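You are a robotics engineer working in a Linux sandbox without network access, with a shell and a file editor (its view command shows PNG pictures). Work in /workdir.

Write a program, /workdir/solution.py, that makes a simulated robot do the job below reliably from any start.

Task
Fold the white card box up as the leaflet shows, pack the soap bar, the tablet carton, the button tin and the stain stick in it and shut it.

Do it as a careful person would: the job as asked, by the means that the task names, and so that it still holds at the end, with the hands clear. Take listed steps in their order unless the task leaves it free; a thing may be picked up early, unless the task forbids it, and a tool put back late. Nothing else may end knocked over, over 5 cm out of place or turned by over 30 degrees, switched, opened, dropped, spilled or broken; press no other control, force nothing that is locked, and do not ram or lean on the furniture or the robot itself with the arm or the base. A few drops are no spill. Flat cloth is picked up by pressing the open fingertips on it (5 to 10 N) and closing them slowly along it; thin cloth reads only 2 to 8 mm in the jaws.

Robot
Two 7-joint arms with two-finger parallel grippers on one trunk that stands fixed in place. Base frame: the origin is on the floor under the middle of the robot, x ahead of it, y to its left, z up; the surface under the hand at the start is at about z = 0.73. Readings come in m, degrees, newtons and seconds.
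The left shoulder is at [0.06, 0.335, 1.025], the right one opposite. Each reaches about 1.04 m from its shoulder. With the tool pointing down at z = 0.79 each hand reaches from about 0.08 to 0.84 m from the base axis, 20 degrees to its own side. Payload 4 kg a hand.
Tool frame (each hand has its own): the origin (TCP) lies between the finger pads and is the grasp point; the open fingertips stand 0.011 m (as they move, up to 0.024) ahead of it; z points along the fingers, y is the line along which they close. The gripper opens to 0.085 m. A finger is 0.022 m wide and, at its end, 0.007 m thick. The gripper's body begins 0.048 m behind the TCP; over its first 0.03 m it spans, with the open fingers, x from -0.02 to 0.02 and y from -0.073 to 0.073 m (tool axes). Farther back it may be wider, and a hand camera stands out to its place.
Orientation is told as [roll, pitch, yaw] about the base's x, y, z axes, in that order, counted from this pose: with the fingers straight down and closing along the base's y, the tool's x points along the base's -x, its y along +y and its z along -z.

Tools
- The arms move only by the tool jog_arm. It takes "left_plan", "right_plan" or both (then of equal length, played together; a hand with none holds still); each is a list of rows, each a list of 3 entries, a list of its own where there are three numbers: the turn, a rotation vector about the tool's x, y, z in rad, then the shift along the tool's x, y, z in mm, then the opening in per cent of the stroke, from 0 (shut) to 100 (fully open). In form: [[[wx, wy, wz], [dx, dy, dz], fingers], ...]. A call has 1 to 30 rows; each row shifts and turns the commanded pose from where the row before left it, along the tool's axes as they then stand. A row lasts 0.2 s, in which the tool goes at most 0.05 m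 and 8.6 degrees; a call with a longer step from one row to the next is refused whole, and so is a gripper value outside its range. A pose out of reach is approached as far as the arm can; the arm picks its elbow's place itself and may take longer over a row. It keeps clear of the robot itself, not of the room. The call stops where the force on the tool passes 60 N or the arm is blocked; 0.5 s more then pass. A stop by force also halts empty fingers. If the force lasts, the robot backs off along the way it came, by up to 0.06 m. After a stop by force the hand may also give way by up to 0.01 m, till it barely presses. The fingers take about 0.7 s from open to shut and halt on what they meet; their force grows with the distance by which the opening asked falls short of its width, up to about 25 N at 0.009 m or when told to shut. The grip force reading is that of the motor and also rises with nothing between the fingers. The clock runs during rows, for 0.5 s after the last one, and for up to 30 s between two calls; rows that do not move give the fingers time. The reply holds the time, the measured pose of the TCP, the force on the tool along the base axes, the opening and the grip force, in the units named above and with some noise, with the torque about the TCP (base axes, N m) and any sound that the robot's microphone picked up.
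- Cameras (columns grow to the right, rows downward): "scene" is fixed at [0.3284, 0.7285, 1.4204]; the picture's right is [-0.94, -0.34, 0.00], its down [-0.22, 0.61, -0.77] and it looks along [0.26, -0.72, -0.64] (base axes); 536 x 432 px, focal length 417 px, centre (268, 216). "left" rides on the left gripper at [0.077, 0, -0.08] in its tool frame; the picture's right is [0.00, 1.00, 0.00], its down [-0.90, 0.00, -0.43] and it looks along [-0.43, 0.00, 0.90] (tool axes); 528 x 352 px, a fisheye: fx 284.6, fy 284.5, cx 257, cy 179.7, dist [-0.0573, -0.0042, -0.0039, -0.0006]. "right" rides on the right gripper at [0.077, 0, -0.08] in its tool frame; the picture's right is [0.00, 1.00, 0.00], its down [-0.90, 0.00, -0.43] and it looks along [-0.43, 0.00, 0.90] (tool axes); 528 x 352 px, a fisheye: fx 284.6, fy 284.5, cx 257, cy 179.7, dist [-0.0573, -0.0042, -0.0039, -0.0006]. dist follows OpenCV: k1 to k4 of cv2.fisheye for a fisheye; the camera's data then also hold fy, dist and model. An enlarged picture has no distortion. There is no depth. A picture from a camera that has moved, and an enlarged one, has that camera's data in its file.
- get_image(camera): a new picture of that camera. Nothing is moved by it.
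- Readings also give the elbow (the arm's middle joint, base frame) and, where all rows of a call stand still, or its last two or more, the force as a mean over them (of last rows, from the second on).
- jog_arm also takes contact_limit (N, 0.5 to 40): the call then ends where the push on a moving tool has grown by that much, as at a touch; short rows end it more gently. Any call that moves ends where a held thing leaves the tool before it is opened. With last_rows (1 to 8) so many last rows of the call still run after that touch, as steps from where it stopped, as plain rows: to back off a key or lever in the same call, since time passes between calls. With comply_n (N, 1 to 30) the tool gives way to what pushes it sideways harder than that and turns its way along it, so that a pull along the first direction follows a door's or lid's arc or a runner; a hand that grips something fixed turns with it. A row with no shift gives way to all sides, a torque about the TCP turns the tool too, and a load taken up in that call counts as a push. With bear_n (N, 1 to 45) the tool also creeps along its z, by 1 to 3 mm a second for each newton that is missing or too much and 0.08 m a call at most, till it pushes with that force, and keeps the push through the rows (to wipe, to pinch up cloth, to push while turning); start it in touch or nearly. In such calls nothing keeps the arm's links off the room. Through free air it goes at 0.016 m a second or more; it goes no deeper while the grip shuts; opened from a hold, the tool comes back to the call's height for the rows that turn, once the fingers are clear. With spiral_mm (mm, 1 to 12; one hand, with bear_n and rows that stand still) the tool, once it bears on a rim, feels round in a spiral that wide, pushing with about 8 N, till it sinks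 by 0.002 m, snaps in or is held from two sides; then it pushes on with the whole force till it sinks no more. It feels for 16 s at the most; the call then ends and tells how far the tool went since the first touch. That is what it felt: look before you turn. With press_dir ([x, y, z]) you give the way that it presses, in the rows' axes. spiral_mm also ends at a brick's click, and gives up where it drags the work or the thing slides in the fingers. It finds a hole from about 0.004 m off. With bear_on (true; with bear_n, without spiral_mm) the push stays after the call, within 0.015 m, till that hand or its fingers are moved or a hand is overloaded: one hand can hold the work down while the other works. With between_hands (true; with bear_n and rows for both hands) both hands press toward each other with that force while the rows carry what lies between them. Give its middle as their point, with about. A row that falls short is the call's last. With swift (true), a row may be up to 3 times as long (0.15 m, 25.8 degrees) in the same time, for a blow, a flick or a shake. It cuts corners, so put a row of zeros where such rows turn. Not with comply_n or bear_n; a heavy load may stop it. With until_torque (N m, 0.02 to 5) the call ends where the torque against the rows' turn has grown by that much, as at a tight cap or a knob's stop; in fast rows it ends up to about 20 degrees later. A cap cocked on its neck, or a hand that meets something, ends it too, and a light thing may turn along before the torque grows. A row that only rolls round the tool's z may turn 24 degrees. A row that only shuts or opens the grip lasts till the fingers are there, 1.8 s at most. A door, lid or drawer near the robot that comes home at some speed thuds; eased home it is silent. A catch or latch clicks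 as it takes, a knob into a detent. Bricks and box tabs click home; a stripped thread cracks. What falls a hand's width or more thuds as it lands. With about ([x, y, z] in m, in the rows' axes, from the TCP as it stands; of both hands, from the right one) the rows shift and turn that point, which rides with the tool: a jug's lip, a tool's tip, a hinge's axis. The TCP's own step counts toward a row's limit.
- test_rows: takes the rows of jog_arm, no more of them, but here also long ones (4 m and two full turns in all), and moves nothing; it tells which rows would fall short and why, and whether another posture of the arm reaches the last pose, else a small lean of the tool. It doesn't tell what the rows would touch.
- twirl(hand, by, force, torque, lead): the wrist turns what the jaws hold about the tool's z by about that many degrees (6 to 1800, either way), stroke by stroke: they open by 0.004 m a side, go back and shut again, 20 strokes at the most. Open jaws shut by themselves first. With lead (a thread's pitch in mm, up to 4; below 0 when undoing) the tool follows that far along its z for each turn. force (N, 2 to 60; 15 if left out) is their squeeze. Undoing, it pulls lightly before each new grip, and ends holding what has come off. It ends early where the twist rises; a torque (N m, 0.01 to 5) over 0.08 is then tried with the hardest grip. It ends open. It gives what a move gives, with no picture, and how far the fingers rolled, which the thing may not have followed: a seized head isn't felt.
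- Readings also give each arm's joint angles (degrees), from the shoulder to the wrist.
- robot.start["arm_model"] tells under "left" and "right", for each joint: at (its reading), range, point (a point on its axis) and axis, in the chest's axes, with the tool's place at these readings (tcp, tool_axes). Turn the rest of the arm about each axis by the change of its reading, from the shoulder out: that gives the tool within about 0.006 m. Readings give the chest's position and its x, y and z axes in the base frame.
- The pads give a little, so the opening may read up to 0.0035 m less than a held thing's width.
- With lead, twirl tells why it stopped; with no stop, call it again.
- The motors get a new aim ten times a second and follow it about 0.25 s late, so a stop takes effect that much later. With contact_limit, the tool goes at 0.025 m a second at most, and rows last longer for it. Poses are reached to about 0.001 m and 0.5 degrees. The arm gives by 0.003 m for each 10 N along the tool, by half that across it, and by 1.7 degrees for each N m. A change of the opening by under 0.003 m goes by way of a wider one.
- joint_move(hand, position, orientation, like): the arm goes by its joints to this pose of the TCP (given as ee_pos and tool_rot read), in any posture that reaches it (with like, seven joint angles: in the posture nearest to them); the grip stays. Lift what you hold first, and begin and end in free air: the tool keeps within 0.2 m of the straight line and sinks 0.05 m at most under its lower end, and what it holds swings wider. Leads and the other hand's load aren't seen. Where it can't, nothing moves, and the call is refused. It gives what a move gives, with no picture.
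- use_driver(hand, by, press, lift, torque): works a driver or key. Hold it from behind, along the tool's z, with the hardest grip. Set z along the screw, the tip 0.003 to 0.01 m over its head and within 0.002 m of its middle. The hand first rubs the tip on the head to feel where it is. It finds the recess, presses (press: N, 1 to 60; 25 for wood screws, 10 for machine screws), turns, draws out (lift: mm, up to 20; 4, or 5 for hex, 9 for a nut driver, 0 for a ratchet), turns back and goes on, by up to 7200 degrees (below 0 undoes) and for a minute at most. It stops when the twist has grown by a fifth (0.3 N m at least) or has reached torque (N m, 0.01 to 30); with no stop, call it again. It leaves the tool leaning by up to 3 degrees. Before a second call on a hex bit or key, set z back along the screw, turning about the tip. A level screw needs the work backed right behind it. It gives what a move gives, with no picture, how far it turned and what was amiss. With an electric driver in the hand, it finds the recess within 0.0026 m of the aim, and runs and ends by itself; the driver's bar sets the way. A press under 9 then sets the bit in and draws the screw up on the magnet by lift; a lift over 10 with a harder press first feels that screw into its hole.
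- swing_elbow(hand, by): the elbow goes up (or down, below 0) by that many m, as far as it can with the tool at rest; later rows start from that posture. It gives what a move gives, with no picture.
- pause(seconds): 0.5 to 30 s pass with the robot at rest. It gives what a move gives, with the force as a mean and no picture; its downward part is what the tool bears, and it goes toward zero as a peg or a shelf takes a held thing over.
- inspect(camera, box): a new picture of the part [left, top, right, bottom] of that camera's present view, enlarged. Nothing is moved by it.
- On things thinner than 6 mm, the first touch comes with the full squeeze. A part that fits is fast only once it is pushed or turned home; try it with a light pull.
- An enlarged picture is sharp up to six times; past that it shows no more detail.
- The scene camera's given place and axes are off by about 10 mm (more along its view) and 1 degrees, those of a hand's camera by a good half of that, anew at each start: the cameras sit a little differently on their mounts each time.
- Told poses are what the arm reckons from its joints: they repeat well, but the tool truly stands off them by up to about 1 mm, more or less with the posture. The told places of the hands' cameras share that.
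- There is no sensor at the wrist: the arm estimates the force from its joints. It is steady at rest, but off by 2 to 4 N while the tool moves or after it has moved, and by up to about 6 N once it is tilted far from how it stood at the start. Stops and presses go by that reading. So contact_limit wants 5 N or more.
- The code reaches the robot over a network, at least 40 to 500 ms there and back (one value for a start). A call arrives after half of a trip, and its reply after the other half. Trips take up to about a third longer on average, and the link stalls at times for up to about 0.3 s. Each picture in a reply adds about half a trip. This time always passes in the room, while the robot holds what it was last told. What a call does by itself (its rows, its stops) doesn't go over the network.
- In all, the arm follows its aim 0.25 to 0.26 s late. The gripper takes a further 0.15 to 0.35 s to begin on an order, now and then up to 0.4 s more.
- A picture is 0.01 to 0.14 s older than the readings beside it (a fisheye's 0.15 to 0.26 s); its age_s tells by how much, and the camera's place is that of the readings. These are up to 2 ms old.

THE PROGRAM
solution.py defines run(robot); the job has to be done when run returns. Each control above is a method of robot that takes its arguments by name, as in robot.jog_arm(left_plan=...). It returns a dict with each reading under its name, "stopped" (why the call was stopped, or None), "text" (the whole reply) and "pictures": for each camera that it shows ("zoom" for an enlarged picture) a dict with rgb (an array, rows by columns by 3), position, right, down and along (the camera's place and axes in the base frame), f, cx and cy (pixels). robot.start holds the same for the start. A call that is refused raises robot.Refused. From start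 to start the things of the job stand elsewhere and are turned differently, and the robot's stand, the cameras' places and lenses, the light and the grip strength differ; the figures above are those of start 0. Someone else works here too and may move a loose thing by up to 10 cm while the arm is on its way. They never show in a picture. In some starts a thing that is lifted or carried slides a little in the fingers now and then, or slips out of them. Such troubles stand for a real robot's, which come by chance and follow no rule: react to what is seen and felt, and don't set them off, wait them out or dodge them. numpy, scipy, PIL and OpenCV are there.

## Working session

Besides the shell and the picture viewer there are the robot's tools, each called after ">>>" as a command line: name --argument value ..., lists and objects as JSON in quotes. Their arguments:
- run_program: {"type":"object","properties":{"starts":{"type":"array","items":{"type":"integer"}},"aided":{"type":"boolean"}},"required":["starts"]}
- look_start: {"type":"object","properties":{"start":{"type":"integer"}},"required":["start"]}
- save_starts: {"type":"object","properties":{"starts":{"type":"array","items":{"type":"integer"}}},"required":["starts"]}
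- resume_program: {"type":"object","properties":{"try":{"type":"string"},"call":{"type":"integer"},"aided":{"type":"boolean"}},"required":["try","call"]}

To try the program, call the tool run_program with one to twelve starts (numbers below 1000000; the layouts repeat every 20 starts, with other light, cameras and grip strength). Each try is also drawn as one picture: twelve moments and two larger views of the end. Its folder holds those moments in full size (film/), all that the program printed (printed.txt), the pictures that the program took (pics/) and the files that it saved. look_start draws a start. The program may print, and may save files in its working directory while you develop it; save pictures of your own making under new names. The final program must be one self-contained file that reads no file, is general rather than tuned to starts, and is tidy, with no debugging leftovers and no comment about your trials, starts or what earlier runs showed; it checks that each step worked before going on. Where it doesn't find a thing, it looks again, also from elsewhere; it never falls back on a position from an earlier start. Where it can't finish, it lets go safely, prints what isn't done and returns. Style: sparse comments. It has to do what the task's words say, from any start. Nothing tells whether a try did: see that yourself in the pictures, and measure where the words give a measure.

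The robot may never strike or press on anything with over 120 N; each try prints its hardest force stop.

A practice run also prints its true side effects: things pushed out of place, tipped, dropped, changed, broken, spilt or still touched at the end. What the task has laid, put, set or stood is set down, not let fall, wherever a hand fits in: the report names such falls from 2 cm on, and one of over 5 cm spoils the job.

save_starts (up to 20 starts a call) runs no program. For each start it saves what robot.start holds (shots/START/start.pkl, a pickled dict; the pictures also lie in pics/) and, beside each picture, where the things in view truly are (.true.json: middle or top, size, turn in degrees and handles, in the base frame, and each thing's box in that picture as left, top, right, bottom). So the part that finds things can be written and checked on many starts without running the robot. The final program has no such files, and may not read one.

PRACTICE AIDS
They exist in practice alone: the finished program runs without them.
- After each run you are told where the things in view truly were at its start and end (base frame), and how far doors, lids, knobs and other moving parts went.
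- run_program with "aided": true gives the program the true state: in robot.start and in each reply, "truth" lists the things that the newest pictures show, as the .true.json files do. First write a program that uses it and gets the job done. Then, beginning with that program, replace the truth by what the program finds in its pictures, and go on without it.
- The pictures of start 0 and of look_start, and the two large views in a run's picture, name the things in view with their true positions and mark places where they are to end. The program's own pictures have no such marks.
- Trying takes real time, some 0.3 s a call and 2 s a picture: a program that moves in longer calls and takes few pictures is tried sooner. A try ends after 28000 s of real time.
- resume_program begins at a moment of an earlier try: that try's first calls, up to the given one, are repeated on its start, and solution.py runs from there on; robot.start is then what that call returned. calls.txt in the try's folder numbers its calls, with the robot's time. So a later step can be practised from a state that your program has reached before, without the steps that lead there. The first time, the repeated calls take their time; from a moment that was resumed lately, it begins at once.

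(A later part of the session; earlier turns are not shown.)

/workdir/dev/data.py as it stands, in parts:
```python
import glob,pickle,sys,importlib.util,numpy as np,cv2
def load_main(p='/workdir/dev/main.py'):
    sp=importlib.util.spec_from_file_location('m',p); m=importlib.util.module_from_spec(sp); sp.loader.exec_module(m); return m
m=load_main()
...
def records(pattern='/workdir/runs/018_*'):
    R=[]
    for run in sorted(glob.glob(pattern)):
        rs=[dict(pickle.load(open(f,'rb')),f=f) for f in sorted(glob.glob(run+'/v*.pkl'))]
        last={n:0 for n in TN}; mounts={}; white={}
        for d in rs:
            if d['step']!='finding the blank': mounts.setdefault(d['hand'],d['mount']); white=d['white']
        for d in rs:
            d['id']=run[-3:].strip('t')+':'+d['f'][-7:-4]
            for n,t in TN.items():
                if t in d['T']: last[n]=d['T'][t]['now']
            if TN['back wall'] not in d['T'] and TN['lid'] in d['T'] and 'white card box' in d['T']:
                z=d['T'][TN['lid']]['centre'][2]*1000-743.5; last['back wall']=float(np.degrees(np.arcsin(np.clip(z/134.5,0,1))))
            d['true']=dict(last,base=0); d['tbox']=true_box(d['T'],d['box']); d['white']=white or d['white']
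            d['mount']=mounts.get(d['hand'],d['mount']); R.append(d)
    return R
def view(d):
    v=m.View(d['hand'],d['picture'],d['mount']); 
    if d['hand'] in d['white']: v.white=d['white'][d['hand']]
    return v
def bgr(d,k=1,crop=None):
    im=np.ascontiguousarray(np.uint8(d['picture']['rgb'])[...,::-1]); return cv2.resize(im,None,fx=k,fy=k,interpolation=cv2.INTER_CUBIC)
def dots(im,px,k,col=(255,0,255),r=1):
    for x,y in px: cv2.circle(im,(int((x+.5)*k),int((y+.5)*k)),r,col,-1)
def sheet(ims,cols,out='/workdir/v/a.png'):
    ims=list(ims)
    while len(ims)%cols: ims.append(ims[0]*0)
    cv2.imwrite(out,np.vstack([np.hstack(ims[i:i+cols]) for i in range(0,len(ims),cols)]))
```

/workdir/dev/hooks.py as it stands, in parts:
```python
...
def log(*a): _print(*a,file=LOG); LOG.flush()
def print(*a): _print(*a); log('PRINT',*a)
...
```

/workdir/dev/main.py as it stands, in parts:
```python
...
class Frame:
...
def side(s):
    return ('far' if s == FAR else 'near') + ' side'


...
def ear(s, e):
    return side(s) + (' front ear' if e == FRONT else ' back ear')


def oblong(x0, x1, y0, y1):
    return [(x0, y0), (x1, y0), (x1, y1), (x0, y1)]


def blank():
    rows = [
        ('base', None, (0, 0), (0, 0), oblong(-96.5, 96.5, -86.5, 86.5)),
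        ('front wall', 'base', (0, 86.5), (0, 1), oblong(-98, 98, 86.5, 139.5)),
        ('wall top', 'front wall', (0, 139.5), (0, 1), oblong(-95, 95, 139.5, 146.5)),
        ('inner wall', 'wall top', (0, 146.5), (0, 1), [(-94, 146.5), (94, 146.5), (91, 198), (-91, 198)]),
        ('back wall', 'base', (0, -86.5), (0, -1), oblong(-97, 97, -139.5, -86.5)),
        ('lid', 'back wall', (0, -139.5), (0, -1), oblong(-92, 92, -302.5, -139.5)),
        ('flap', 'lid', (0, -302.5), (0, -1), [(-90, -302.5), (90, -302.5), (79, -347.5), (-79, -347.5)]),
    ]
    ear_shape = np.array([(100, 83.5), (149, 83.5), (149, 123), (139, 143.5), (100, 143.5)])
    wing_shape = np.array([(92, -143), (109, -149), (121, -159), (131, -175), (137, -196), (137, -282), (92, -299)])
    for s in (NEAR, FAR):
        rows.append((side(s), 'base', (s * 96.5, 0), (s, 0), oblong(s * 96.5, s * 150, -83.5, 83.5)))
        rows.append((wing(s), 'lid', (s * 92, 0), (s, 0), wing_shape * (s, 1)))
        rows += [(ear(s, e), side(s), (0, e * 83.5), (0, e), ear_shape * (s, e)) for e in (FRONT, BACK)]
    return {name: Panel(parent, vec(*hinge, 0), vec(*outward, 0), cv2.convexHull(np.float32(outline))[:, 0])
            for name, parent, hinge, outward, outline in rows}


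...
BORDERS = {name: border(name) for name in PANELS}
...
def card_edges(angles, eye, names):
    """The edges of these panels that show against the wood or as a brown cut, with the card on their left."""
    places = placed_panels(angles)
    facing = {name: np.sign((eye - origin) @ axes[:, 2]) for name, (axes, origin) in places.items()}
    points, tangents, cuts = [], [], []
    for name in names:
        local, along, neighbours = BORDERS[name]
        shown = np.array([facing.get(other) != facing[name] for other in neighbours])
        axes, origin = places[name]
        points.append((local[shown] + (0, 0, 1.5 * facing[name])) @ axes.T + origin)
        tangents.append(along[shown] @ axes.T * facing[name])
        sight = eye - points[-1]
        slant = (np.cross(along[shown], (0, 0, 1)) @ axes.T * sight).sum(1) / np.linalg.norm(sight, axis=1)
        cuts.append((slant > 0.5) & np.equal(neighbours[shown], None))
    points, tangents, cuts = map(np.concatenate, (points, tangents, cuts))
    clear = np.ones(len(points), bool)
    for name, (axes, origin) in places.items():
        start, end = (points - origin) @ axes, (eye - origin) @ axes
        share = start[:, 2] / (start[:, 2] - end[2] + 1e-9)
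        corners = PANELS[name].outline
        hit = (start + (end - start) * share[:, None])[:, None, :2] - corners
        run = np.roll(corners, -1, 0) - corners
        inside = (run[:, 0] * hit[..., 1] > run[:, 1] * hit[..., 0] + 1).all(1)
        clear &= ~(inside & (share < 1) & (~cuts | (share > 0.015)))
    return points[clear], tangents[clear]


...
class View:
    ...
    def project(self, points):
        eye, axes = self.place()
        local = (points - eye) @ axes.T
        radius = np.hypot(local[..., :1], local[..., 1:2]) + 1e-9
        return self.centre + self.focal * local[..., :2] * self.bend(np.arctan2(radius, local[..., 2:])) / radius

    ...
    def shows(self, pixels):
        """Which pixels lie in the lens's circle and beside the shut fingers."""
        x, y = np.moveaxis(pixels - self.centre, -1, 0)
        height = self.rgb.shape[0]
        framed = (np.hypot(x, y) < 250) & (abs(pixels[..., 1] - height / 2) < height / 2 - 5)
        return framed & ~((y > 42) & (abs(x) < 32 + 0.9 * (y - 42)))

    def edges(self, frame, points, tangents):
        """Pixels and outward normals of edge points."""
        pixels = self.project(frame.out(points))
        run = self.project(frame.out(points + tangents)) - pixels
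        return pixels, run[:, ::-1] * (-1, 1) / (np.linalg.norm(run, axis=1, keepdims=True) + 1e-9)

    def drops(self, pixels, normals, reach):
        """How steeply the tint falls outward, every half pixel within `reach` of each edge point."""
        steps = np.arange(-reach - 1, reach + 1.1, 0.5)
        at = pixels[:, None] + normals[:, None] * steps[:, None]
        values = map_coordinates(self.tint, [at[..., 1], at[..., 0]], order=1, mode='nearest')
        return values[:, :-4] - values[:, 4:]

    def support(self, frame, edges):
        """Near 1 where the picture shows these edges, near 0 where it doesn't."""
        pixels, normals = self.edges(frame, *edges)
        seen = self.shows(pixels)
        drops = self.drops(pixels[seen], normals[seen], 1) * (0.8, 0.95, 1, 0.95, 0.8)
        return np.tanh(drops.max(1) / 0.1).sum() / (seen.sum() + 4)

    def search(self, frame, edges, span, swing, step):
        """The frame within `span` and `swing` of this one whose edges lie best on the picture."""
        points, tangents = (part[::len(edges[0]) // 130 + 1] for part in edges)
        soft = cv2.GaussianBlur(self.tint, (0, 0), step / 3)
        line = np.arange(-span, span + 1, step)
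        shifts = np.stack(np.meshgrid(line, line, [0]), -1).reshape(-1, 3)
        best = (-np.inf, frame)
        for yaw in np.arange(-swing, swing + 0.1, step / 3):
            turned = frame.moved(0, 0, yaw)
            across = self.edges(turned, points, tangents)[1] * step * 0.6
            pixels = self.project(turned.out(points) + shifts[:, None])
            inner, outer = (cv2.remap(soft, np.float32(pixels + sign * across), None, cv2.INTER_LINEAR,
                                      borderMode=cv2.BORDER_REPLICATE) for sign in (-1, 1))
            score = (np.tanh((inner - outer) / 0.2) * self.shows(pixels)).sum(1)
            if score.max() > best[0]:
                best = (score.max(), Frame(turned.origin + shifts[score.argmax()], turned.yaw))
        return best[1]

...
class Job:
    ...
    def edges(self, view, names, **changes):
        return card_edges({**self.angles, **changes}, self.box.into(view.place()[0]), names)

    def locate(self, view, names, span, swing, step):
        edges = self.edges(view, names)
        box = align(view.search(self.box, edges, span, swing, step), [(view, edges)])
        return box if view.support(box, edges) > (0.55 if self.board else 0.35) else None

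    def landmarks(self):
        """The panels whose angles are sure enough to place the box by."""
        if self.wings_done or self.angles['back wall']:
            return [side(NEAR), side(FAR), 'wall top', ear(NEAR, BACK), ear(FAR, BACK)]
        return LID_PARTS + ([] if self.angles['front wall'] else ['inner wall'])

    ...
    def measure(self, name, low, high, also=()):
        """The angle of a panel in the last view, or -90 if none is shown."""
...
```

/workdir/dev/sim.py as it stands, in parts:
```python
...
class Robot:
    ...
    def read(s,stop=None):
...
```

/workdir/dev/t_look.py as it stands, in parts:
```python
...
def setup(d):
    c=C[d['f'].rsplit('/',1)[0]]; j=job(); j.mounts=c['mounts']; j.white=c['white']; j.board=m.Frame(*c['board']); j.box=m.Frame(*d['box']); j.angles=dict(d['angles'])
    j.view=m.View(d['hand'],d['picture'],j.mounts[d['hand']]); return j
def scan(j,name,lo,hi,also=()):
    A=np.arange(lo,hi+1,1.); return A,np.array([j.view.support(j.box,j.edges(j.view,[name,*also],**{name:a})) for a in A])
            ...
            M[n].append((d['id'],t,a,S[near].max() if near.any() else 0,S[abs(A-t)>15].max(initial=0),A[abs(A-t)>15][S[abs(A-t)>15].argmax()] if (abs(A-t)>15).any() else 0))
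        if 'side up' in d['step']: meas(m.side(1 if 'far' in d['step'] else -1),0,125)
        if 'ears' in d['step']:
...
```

View /workdir/v/a.png

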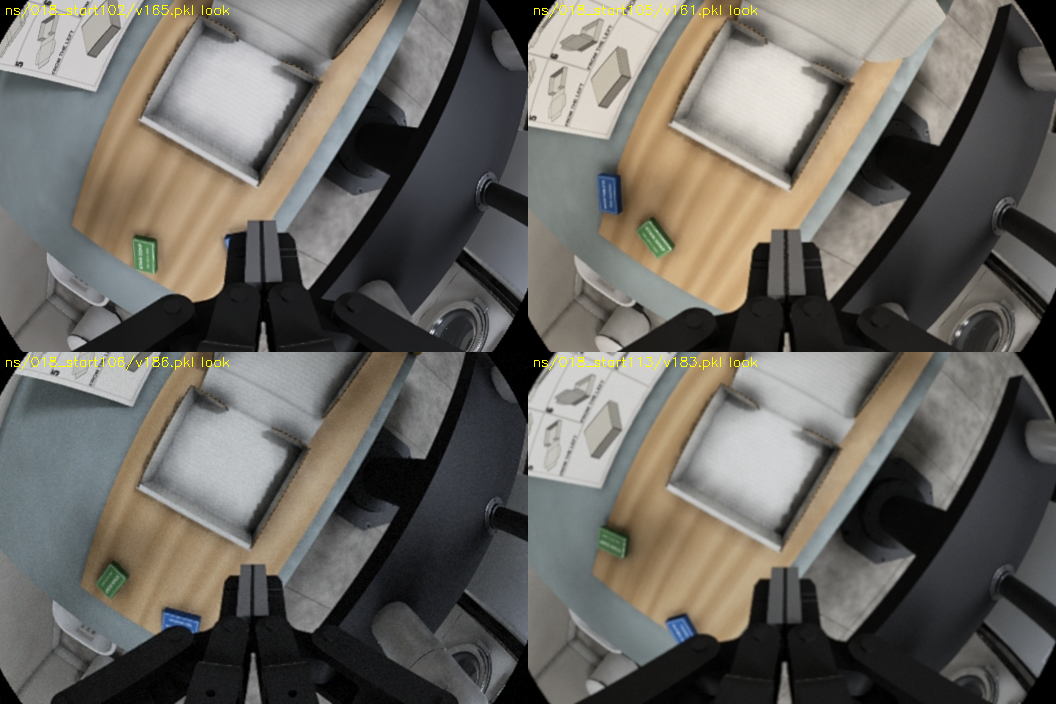

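```bash
cd /workdir; cat > dev/ed.py <<'E'
P='/workdir/dev/main.py'
s=open(P).read()
def rep(a,b,n=1):
    global s
    assert s.count(a)==n,(a,s.count(a)); s=s.replace(a,b)
def between(a,b,new):
    global s
    i=s.index(a); k=s.index(b,i); s=s[:i]+new+s[k:]
def save(): 
    import ast; ast.parse(s); open(P,'w').write(s)
E
python3 - <<'E'
import sys; sys.path.insert(0,'dev')
from ed import *
rep("[(-94, 146.5), (94, 146.5), (91, 198), (-91, 198)]","[(-94.5, 146.5), (94.5, 146.5), (91.5, 198), (-91.5, 198)]")
rep("oblong(-97, 97, -139.5, -86.5)","oblong(-96, 96, -139.5, -86.5)")
rep("[(-90, -302.5), (90, -302.5), (79, -347.5), (-79, -347.5)]","[(-88.5, -302.5), (88.5, -302.5), (77, -348.5), (-77, -348.5)]")
rep("[(100, 83.5), (149, 83.5), (149, 123), (139, 143.5), (100, 143.5)]","[(100, 83.5), (148.3, 83.5), (148.3, 123), (138.3, 143.5), (100, 143.5)]")
rep("[(92, -143), (109, -149), (121, -159), (131, -175), (137, -196), (137, -282), (92, -299)]","[(92, -144.5), (108, -151), (118.5, -161), (128, -176), (137.5, -198), (137.5, -280),\n                           (92, -297.5)]")
between("        local, along, neighbours = BORDERS[name]\n        shown","    points, tangents, cuts = map",'''        local, along, neighbours = BORDERS[name]
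        shown = np.array([facing.get(other) != facing[name] for other in neighbours])
        axes, origin = places[name]
        outward, free = np.cross(along[shown], (0, 0, 1)) @ axes.T, np.equal(neighbours[shown], None)
        points.append((local[shown] + (0, 0, 1.5 * facing[name])) @ axes.T + origin + 1.5 * outward * ~free[:, None])
        tangents.append(along[shown] @ axes.T * facing[name])
        sight = eye - points[-1]
        cuts.append(free & ((outward * sight).sum(1) > 0.5 * np.linalg.norm(sight, axis=1)))
''')
rep("np.tanh(drops.max(1) / 0.1)","np.tanh(drops.max(1) / 0.06)")
save()
E
python3 dev/t_cal.py | cut -c1-130; python3 dev/t_look.py | cut -c1-150
```

```text
100:003 True 0.88 [-7. -5.] err [-0.5 -1.2  0.1 -0.2] sup [0.95 0.93 0.96 0.86 0.93 0.95] board [-0.2 -1.5] -0.6 [0.2, 0.1, 1.2, -
101:003 True 0.75 [-7. -5.] err [ 1.8  0.4  0.5 -0.6] sup [0.93 0.9  0.97 0.92 0.91 0.94] board [0.6 1.8] -0.3 [0.3, 0.2, 1.2, -0.
102:004 True 0.90 [-1. -3.] err [ 0.6 -1.1  0.1 -0.2] sup [0.93 0.92 0.97 0.91 0.94 0.94] board [-0.  -2.4] 0.2 [0.3, 0.3, 1.3, -0
105:003 True 0.57 [ -4. -12.] err [-0.8 -0.   0.1  0.2] sup [0.88 0.79 0.97 0.9  0.93 0.93] board [-0.3 -1.9] 0.2 [-0.1, 0.2, 1.2,
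106:004 True 0.90 [-7. -4.] err [-0.5  0.2 -0.2  0.1] sup [0.94 0.92 0.97 0.91 0.92 0.95] board [-0.8  0.2] -0.3 [0.4, 0.2, 1.3, -
109:003 True 0.94 [ 8. -3.] err [-0.3 -0.5 -0.3 -0.1] sup [0.95 0.91 0.97 0.97 0.9  0.95] board [-1.  -1.7] 0.2 [0.1, -0.0, 1.6, -
110:003 True 0.92 [-5.  2.] err [-0.3 -0.4 -0.1 -0.2] sup [0.92 0.9  0.97 0.94 0.91 0.93] board [-0.3 -2.1] -0.2 [0.3, 0.3, 1.6, -
113:003 True 0.93 [-5.  2.] err [-0.4  0.4  0.2  0.4] sup [0.92 0.9  0.97 0.91 0.9  0.93] board [0.4 0.5] 0.5 [0.6, 0.3, 1.6, -0.1
115:003 True 0.93 [9. 9.] err [-0.4 -0.3  0.4  0. ] sup [0.95 0.91 0.98 0.9  0.9  0.94] board [-0.  -1.3] -0.4 [0.1, -0.0, 1.6, -0
116:003 True 0.91 [-4. -7.] err [-0.   0.6  0.1  0.1] sup [0.95 0.93 0.97 0.95 0.91 0.96] board [-0.4  1.8] 0.4 [0.2, 0.9, 1.2, -0
118:003 True 0.97 [-8. -4.] err [-0.4  0.2  0.  -0.4] sup [0.95 0.92 0.97 0.91 0.93 0.95] board [-0.2 -1.7] 0.2 [0.0, -0.0, 1.0, -
119:004 True 0.91 [ 2. -6.] err [-1.3  0.3  0.   0.2] sup [0.93 0.91 0.97 0.94 0.92 0.93] board [-1.1  0.4] 0.2 [-0.3, 0.5, 1.6, -
OFF 116:162 folding lid, i [0.1 3.  0.7 1. ]
folding near s 43 mean [-0.32  0.09 -0.05  0.96] sd [0.65 0.78 0.25 0.02] minsup 0.86
folding far si 23 mean [-0.36  0.22 -0.09  0.87] sd [0.71 0.65 0.26 0.04] minsup 0.81
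folding ears i 11 mean [-0.39  0.14 -0.    0.92] sd [0.69 0.59 0.31 0.07] minsup 0.80
locking front  11 mean [-0.14 -0.3  -0.1   0.89] sd [0.53 0.81 0.29 0.09] minsup 0.72
folding lid, i 11 mean [-0.09 -0.25 -0.12  0.89] sd [0.65 0.61 0.29 0.09] minsup 0.73
folding lid, iL 41 mean [ 0.64  0.87 -0.12  0.95] sd [0.59 0.67 0.4  0.01] minsup 0.94
packing L 135 mean [ 0.64  0.28 -0.03  0.94] sd [0.56 0.65 0.24 0.04] minsup 0.80
shutting boxL 3 mean [ 0.07  0.75 -0.12  0.84] sd [0.6  0.53 0.23 0.  ] minsup 0.83
near side 22 true 90 err -0.6..1.2 med 0.3 true score min 0.83 false max 0.60@6 []
near side 32 true 0 err -90.1..26.9 med 3.0 true score min -0.19 false max 0.60@22 [('100:024', 0, 9), ('100:039', 0, 14), ('100:054', 0, 19), ('100:0
far side 22 true 90 err -1.8..-0.2 med -0.9 true score min 0.91 false max 0.29@106 []
far side 12 true 0 err -90.1..-90.0 med -90.1 true score min 0.00 false max 0.16@103 [('101:064', 0, -90), ('101:075', 0, -90), ('102:049', 0, -90), (
far side back ear 11 true 94 err -0.2..2.2 med 1.5 true score min 0.71 false max 0.38@-60 []
far side front ear 11 true 87 err 1.1..3.8 med 2.4 true score min 0.61 false max 0.54@18 []
near side back ear 11 true 93 err 0.9..2.8 med 1.6 true score min 0.69 false max 0.38@130 []
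near side front ear 11 true 89 err 1.1..3.2 med 2.1 true score min 0.60 false max 0.52@17 []
far wing 26 true 94 err -182.8..3.8 med 0.9 true score min 0.00 false max 0.26@4 [('102:165', 92, -90), ('105:161', 92, -90)]
near wing 12 true 92 err -3.4..0.2 med -1.7 true score min 0.67 false max 0.45@125 []
near wing 14 true 0 err -92.9..18.9 med 3.4 true score min 0.18 false max 0.42@16 [('101:183', 0, -90), ('101:189', 2, -90), ('102:157', 0, -90), ('10
back wall 15 true 32 err -2.1..3.4 med -0.1 true score min 0.91 false max 0.74@16 []
flap 15 true 63 err -153.8..3.9 med 0.2 true score min 0.00 false max 0.78@19 [('106:186', 63, -90), ('113:183', 63, -90)]
lid 3 true 92 err -5.8..-3.9 med -5.5 true score min 0.92 false max 0.70@75 []
```

```bash
cd /workdir; cat > /tmp/e.py <<'E'
import sys; sys.path.insert(0,'dev')
from t_look import *
R=[d for d in records() if d['who']=='look' and 'ears' in d['step']]; ims=[]
for d in R[:11]:
    j=setup(d); j.box=j.locate(j.view,j.landmarks(),21,6,3)
    for s in(1,-1): j.measure(m.side(s),70,110)
    out=[]
    for s in (1,-1):
        n=m.ear(s,1); A,S=scan(j,n,-60,130); out.append('%.2f/%.2f'%(S[A>70].max(),S[A<60].max()))
    print(d['id'],out)
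    if len(ims)<4:
        k=6; im=cv2.cvtColor(np.uint8(np.clip(170+(j.view.tint-np.median(j.view.tint[100:140,230:280]))*350,0,255)),cv2.COLOR_GRAY2BGR); im=cv2.resize(im,None,fx=k,fy=k,interpolation=cv2.INTER_CUBIC)
        for s in (1,-1):
            n=m.ear(s,1)
            for a,c in ((18,(0,0,255)),(j.measure(n,60,130),(0,255,0))): dots(im,j.view.project(j.box.out(j.edges(j.view,[n],**{n:a})[0])),k,c,2)
        c=np.int32(j.view.project(j.box.out((0,110,20))))*k; ims.append(im[0:215*k,c[0]-250:c[0]+170])
sheet(ims,4)
E
python3 /tmp/e.py
```

```text
101:135 ['0.65/0.35', '0.65/0.37']
102:109 ['0.72/0.46', '0.72/0.39']
105:112 ['0.71/0.47', '0.70/0.37']
106:110 ['0.67/0.54', '0.67/0.48']
109:108 ['0.61/0.42', '0.60/0.50']
110:113 ['0.61/0.45', '0.60/0.50']
113:108 ['0.61/0.42', '0.61/0.49']
115:113 ['0.65/0.44', '0.67/0.48']
116:109 ['0.73/0.43', '0.73/0.47']
118:105 ['0.72/0.43', '0.69/0.52']
119:106 ['0.63/0.43', '0.63/0.47']
```

View /workdir/v/a.png

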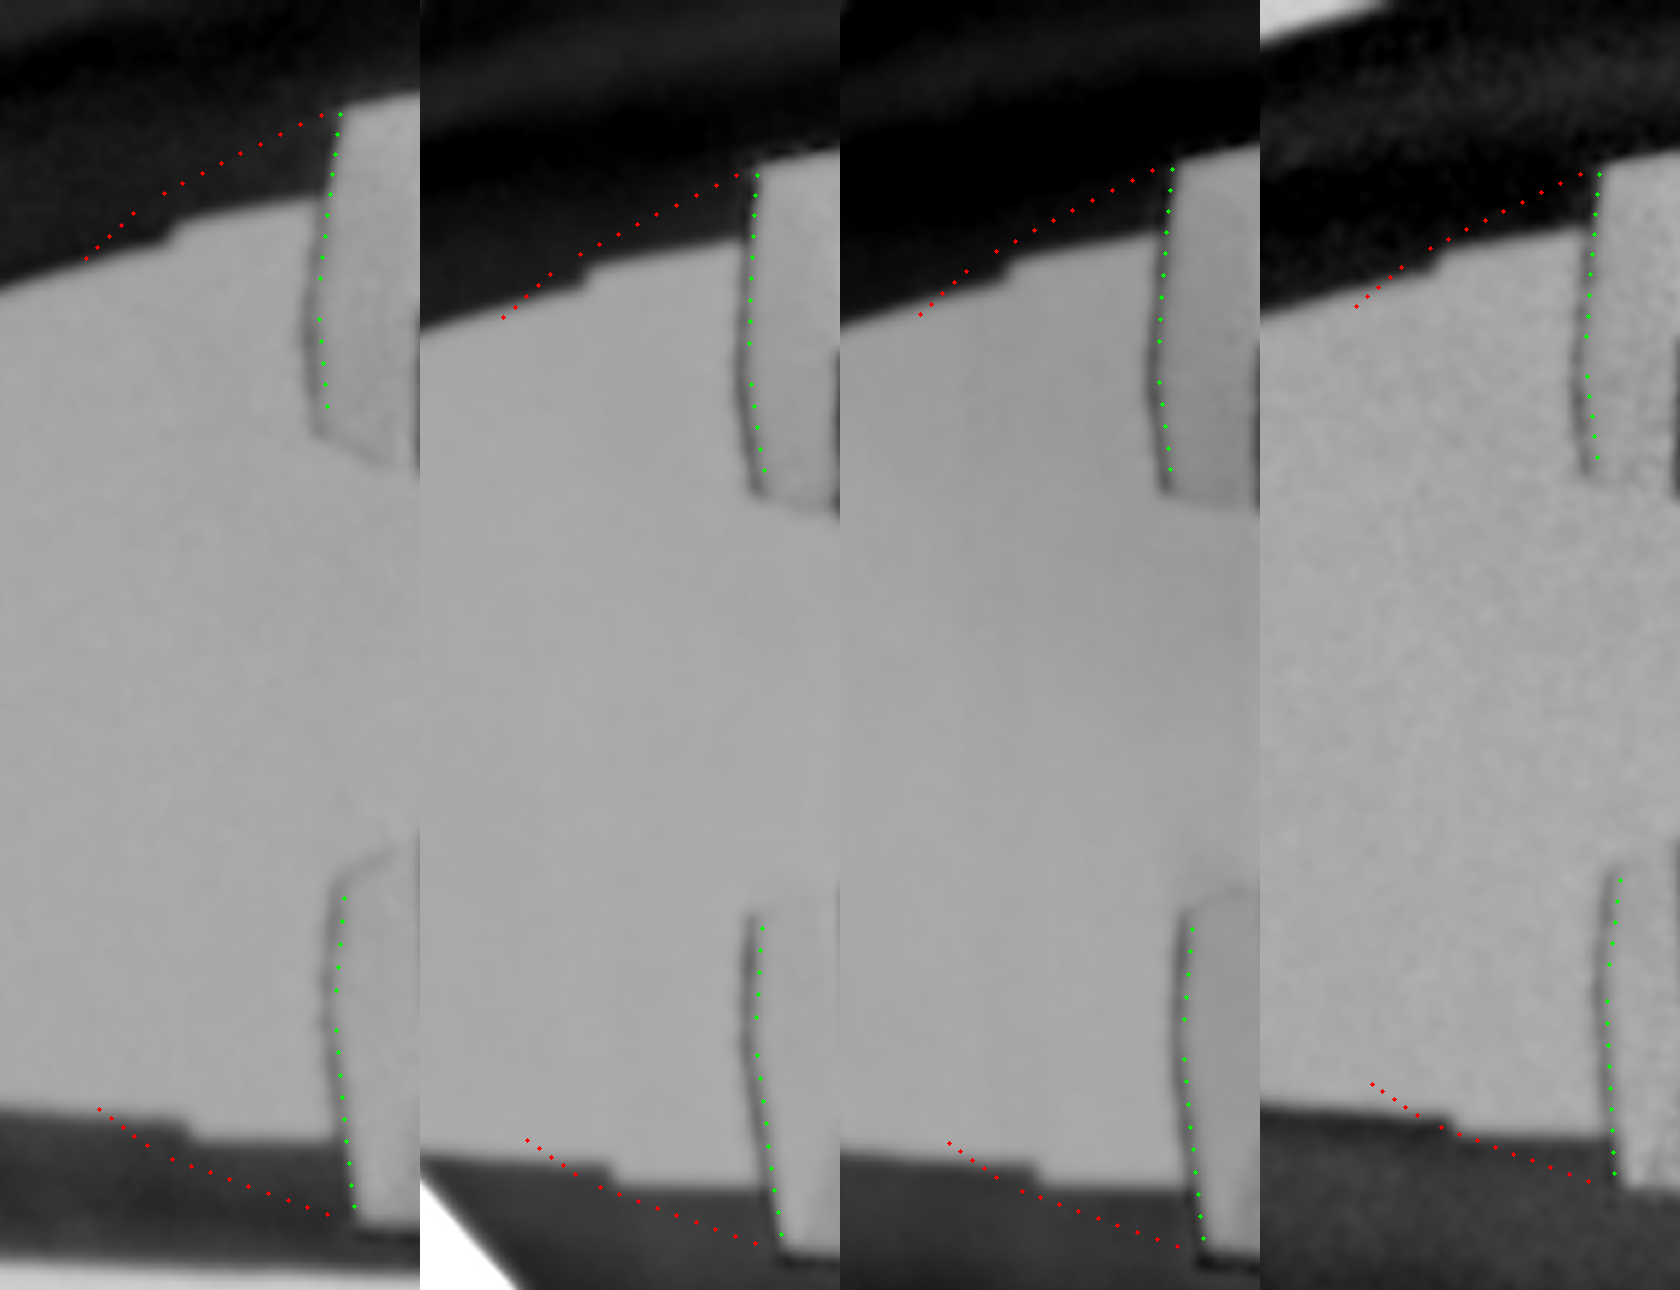

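```bash
cd /workdir; python3 - <<'E'
import sys; sys.path.insert(0,'dev')
from ed import *
between('        """Near 1 where the picture shows these edges','    def search','''        """Near 1 where the picture shows these edges all along, near 0 where it doesn't."""
        pixels, normals = self.edges(frame, *edges)
        seen = self.shows(pixels)
        if seen.sum() < 8:
            return 0
        drops = self.drops(pixels[seen], normals[seen], 1) * (0.8, 0.95, 1, 0.95, 0.8)
        signs = np.tanh(drops.max(1) / 0.06)
        return signs.mean() - signs.std() / 2

''')
save()
E
sed -i "s/        if 'side up' in d\['step'\]: meas/        if abs(d['picture']['right'][1])<.95: continue\n        if 'side up' in d['step']: meas/" dev/t_look.py
python3 dev/t_cal.py | cut -c1-100; python3 dev/t_look.py | cut -c1-150
```

```text
100:003 True 0.78 [-7. -5.] err [-0.5 -1.2  0.1 -0.2] sup [0.89 0.89 0.96 0.75 0.88 0.91] board [-0.
101:003 True 0.58 [-7. -5.] err [ 1.8  0.4  0.5 -0.6] sup [0.86 0.83 0.99 0.83 0.84 0.88] board [0.6
102:004 True 0.83 [-1. -3.] err [ 0.6 -1.1  0.1 -0.2] sup [0.84 0.86 0.98 0.83 0.9  0.88] board [-0.
105:003 True 0.35 [ -4. -12.] err [-0.8 -0.   0.1  0.2] sup [0.73 0.6  0.98 0.8  0.88 0.83] board [-
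106:004 True 0.78 [-7. -4.] err [-0.5  0.2 -0.2  0.1] sup [0.86 0.86 0.98 0.83 0.85 0.9 ] board [-0.
109:003 True 0.88 [ 8. -3.] err [-0.3 -0.5 -0.3 -0.1] sup [0.89 0.84 0.98 0.98 0.81 0.89] board [-1.
110:003 True 0.83 [-5.  2.] err [-0.3 -0.4 -0.1 -0.2] sup [0.83 0.83 0.97 0.88 0.82 0.85] board [-0.
113:003 True 0.86 [-5.  2.] err [-0.4  0.4  0.2  0.4] sup [0.83 0.83 0.99 0.82 0.81 0.85] board [0.4
115:003 True 0.85 [9. 9.] err [-0.4 -0.3  0.4  0. ] sup [0.89 0.83 1.   0.8  0.81 0.88] board [-0.  
116:003 True 0.81 [-4. -7.] err [-0.   0.6  0.1  0.1] sup [0.9  0.88 0.99 0.91 0.83 0.92] board [-0.
118:003 True 0.95 [-8. -4.] err [-0.4  0.2  0.  -0.4] sup [0.88 0.85 0.97 0.83 0.87 0.89] board [-0.
119:004 True 0.82 [ 2. -6.] err [-1.3  0.3  0.   0.2] sup [0.85 0.84 0.98 0.88 0.83 0.87] board [-1.
LOST 110:138 locking front 
LOST 110:142 folding lid, i
OFF 116:162 folding lid, i [0.1 3.  0.7 1. ]
LOST 119:131 locking front 
LOST 119:135 folding lid, i
folding near s 43 mean [-0.32  0.09 -0.05  0.95] sd [0.65 0.78 0.25 0.06] minsup 0.69
folding far si 23 mean [-0.36  0.22 -0.09  0.73] sd [0.71 0.65 0.26 0.1 ] minsup 0.62
folding ears i 11 mean [-0.39  0.14 -0.    0.84] sd [0.69 0.59 0.31 0.16] minsup 0.58
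locking front  9 mean [-0.11 -0.16 -0.1   0.88] sd [0.57 0.76 0.32 0.14] minsup 0.57
folding lid, i 9 mean [-0.06 -0.18 -0.13  0.87] sd [0.71 0.64 0.32 0.14] minsup 0.56
folding lid, iL 41 mean [ 0.64  0.87 -0.12  0.96] sd [0.59 0.67 0.4  0.01] minsup 0.93
packing L 135 mean [ 0.64  0.28 -0.03  0.93] sd [0.56 0.65 0.24 0.08] minsup 0.65
shutting boxL 3 mean [ 0.07  0.75 -0.12  0.7 ] sd [0.6  0.53 0.23 0.01] minsup 0.69
near side 22 true 90 err -1.0..1.2 med 0.4 true score min 0.82 false max 0.77@6 []
near side 32 true 0 err -90.1..26.0 med -90.1 true score min -0.33 false max 0.75@17 [('100:024', 0, 9), ('100:039', 0, 14), ('100:054', 0, 18), ('100
far side 22 true 90 err -1.8..0.0 med -0.9 true score min 0.99 false max 0.25@73 []
far side 12 true 0 err -90.1..-90.0 med -90.1 true score min 0.00 false max 0.07@102 [('101:064', 0, -90), ('101:075', 0, -90), ('102:049', 0, -90), (
far side back ear 11 true 94 err -0.2..2.2 med 1.5 true score min 0.90 false max 0.34@-60 []
far side front ear 11 true 87 err 1.1..3.8 med 2.3 true score min 0.71 false max 0.53@19 []
near side back ear 11 true 93 err 0.9..2.4 med 1.6 true score min 0.86 false max 0.25@20 []
near side front ear 11 true 89 err 1.1..3.2 med 2.1 true score min 0.70 false max 0.58@15 []
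far wing 23 true 94 err -2.2..3.8 med 1.3 true score min 0.68 false max 0.23@45 []
near wing 11 true 92 err -3.4..1.2 med -0.8 true score min 0.58 false max 0.11@107 []
near wing 12 true 0 err -92.9..9.0 med -90.1 true score min 0.07 false max 0.27@16 [('101:183', 0, -90), ('101:189', 2, -90), ('102:157', 0, -90), ('1
back wall 11 true 31 err -2.1..0.9 med -0.1 true score min 0.90 false max 0.21@75 []
flap 11 true 63 err -3.5..4.9 med -0.2 true score min 0.50 false max 0.94@19 []
lid 3 true 92 err -3.8..4.1 med -3.5 true score min 0.99 false max 0.53@75 []
```

```bash
cd /workdir; python3 - <<'E'
import sys; sys.path.insert(0,'dev')
from ed import *
between('        """Near 1 where the picture shows these edges','    def search','''        """Near 1 where the picture shows these edges, near 0 where it doesn't."""
        pixels, normals = self.edges(frame, *edges)
        seen = self.shows(pixels)
        drops = np.maximum(self.drops(pixels[seen], normals[seen], 3), 1e-3)
        near = (drops[:, 4:9] * (0.93, 0.99, 1, 0.99, 0.93)).max(1)
        return (np.tanh(near / 0.05) * (near / drops.max(1)) ** 3).sum() / max(len(near), 12)

''')
save()
E
python3 dev/t_cal.py | cut -c1-100; python3 dev/t_look.py | cut -c1-150
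```

```text
100:003 True 0.70 [-7. -5.] err [-0.5 -1.2  0.1 -0.2] sup [0.94 0.95 0.98 0.87 0.94 0.94] board [-0.
101:003 True 0.58 [-7. -5.] err [ 1.8  0.4  0.5 -0.6] sup [0.91 0.92 0.98 0.9  0.92 0.93] board [0.6
102:004 True 0.55 [-1. -3.] err [ 0.6 -1.1  0.1 -0.2] sup [0.93 0.93 0.97 0.9  0.96 0.93] board [-0.
105:003 True 0.37 [ -4. -12.] err [-0.8 -0.   0.1  0.2] sup [0.89 0.83 0.98 0.88 0.95 0.92] board [-
106:004 True 0.59 [-7. -4.] err [-0.5  0.2 -0.2  0.1] sup [0.93 0.93 0.98 0.92 0.93 0.94] board [-0.
109:003 True 0.92 [ 8. -3.] err [-0.3 -0.5 -0.3 -0.1] sup [0.93 0.92 0.98 0.95 0.92 0.94] board [-1.
110:003 True 0.90 [-5.  2.] err [-0.3 -0.4 -0.1 -0.2] sup [0.92 0.91 0.98 0.93 0.91 0.92] board [-0.
113:003 True 0.90 [-5.  2.] err [-0.4  0.4  0.2  0.4] sup [0.91 0.91 0.98 0.89 0.91 0.92] board [0.4
115:003 True 0.86 [9. 9.] err [-0.4 -0.3  0.4  0. ] sup [0.94 0.92 0.98 0.87 0.9  0.94] board [-0.  
116:003 True 0.70 [-4. -7.] err [-0.   0.6  0.1  0.1] sup [0.93 0.94 0.99 0.95 0.91 0.95] board [-0.
118:003 True 0.96 [-8. -4.] err [-0.4  0.2  0.  -0.4] sup [0.94 0.93 0.98 0.92 0.93 0.93] board [-0.
119:004 True 0.87 [ 2. -6.] err [-1.3  0.3  0.   0.2] sup [0.92 0.92 0.98 0.93 0.93 0.93] board [-1.
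OFF 116:162 folding lid, i [0.1 3.  0.7 0.8]
folding near s 43 mean [-0.32  0.09 -0.05  0.95] sd [0.65 0.78 0.25 0.02] minsup 0.88
folding far si 23 mean [-0.36  0.22 -0.09  0.88] sd [0.71 0.65 0.26 0.03] minsup 0.84
folding ears i 11 mean [-0.39  0.14 -0.    0.91] sd [0.69 0.59 0.31 0.06] minsup 0.83
locking front  11 mean [-0.14 -0.3  -0.1   0.91] sd [0.53 0.81 0.29 0.06] minsup 0.80
folding lid, i 11 mean [-0.09 -0.25 -0.12  0.91] sd [0.65 0.61 0.29 0.07] minsup 0.80
folding lid, iL 41 mean [ 0.64  0.87 -0.12  0.92] sd [0.59 0.67 0.4  0.05] minsup 0.81
packing L 135 mean [ 0.64  0.28 -0.03  0.93] sd [0.56 0.65 0.24 0.06] minsup 0.72
shutting boxL 3 mean [ 0.07  0.75 -0.12  0.84] sd [0.6  0.53 0.23 0.01] minsup 0.84
near side 22 true 90 err -0.6..1.2 med 0.2 true score min 0.87 false max 0.81@6 []
near side 32 true 0 err -90.1..26.0 med -44.1 true score min 0.00 false max 0.82@21 [('100:024', 0, 10), ('100:039', 0, 14), ('100:054', 0, 17), ('100
far side 22 true 90 err -1.8..-0.2 med -0.9 true score min 0.97 false max 0.30@72 []
far side 12 true 0 err -90.1..-90.0 med -90.1 true score min 0.00 false max 0.18@104 [('101:064', 0, -90), ('101:075', 0, -90), ('102:049', 0, -90), (
far side back ear 11 true 94 err -0.2..2.2 med 1.5 true score min 0.93 false max 0.37@22 []
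far side front ear 11 true 87 err 1.1..3.8 med 2.4 true score min 0.77 false max 0.37@20 []
near side back ear 11 true 93 err 0.9..2.8 med 1.8 true score min 0.73 false max 0.41@126 []
near side front ear 11 true 89 err 1.1..3.2 med 2.4 true score min 0.79 false max 0.37@20 []
far wing 23 true 94 err -4.2..1.8 med 0.0 true score min 0.67 false max 0.29@42 []
near wing 11 true 92 err -3.4..0.2 med -2.2 true score min 0.78 false max 0.21@109 []
near wing 12 true 0 err -92.9..3.9 med 0.9 true score min 0.25 false max 0.21@18 [('101:189', 2, -90), ('102:157', 0, -90), ('116:156', 0, -90)]
back wall 11 true 31 err -1.1..1.9 med 0.4 true score min 0.80 false max 0.32@55 []
flap 11 true 63 err -0.2..2.9 med 1.7 true score min 0.68 false max 0.82@34 []
lid 3 true 92 err -3.8..-1.9 med -3.5 true score min 0.78 false max 0.56@74 []
```

```bash
cd /workdir; python3 - <<'E'
import sys; sys.path.insert(0,'dev')
from data import *
R=records(); ims=[]
for s in ('105','106','119'):
    L=[d for d in R if d['id'].startswith(s) and d['who']=='seek' and 'stick' in d['step'] and d['hand']==-1][:3]
    for d in L:
        im=bgr(d); cv2.putText(im,d['id'],(4,14),0,.5,(0,255,255)); ims.append(im)
sheet(ims,3)
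# colour statistics at true top faces
import collections
S=collections.defaultdict(list)
for d in R:
    if d['hand'] not in d['white'] or d['step']=='finding the blank': continue
    v=view(d)
    for it in m.ITEMS:
        t=d['T'].get(it.name)
        if not t or d['who'] not in('pick',): continue
        f=m.Frame(np.array(t['centre'])*1000,t['yaw']); P=f.out([(a*it.size[0]*.42,b*it.size[1]*.42,it.size[2]/2) for a in np.linspace(-1,1,15) for b in np.linspace(-1,1,9)]); px=v.project(P)
        if it.name in d['step'] and v.shows(px).mean()>.3:
            c=v.rgb[np.int32(px[:,1]).clip(0,351),np.int32(px[:,0]).clip(0,527)]/v.white*200; S[it.name].append(np.log(c+15))
for k,v in S.items():
    v=np.concatenate(v); print(k,len(v),'R-G',np.percentile(v[:,0]-v[:,1],[5,25,50,75,95]).round(2),'B-G',np.percentile(v[:,2]-v[:,1],[5,25,50,75,95]).round(2))
E
```

```text
soap bar 4050 R-G [-0.41 -0.28 -0.18 -0.09 -0.01] B-G [-0.42 -0.27 -0.17 -0.06  0.01]
tablet carton 1755 R-G [-0.54 -0.45 -0.28 -0.15 -0.04] B-G [0.06 0.21 0.34 0.46 0.5 ]
button tin 1350 R-G [0.26 0.43 0.67 0.85 1.03] B-G [-0.12 -0.09 -0.04 -0.01  0.02]
stain stick 2835 R-G [0.   0.04 0.09 0.13 0.19] B-G [-0.92 -0.54 -0.31 -0.11  0.  ]
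```

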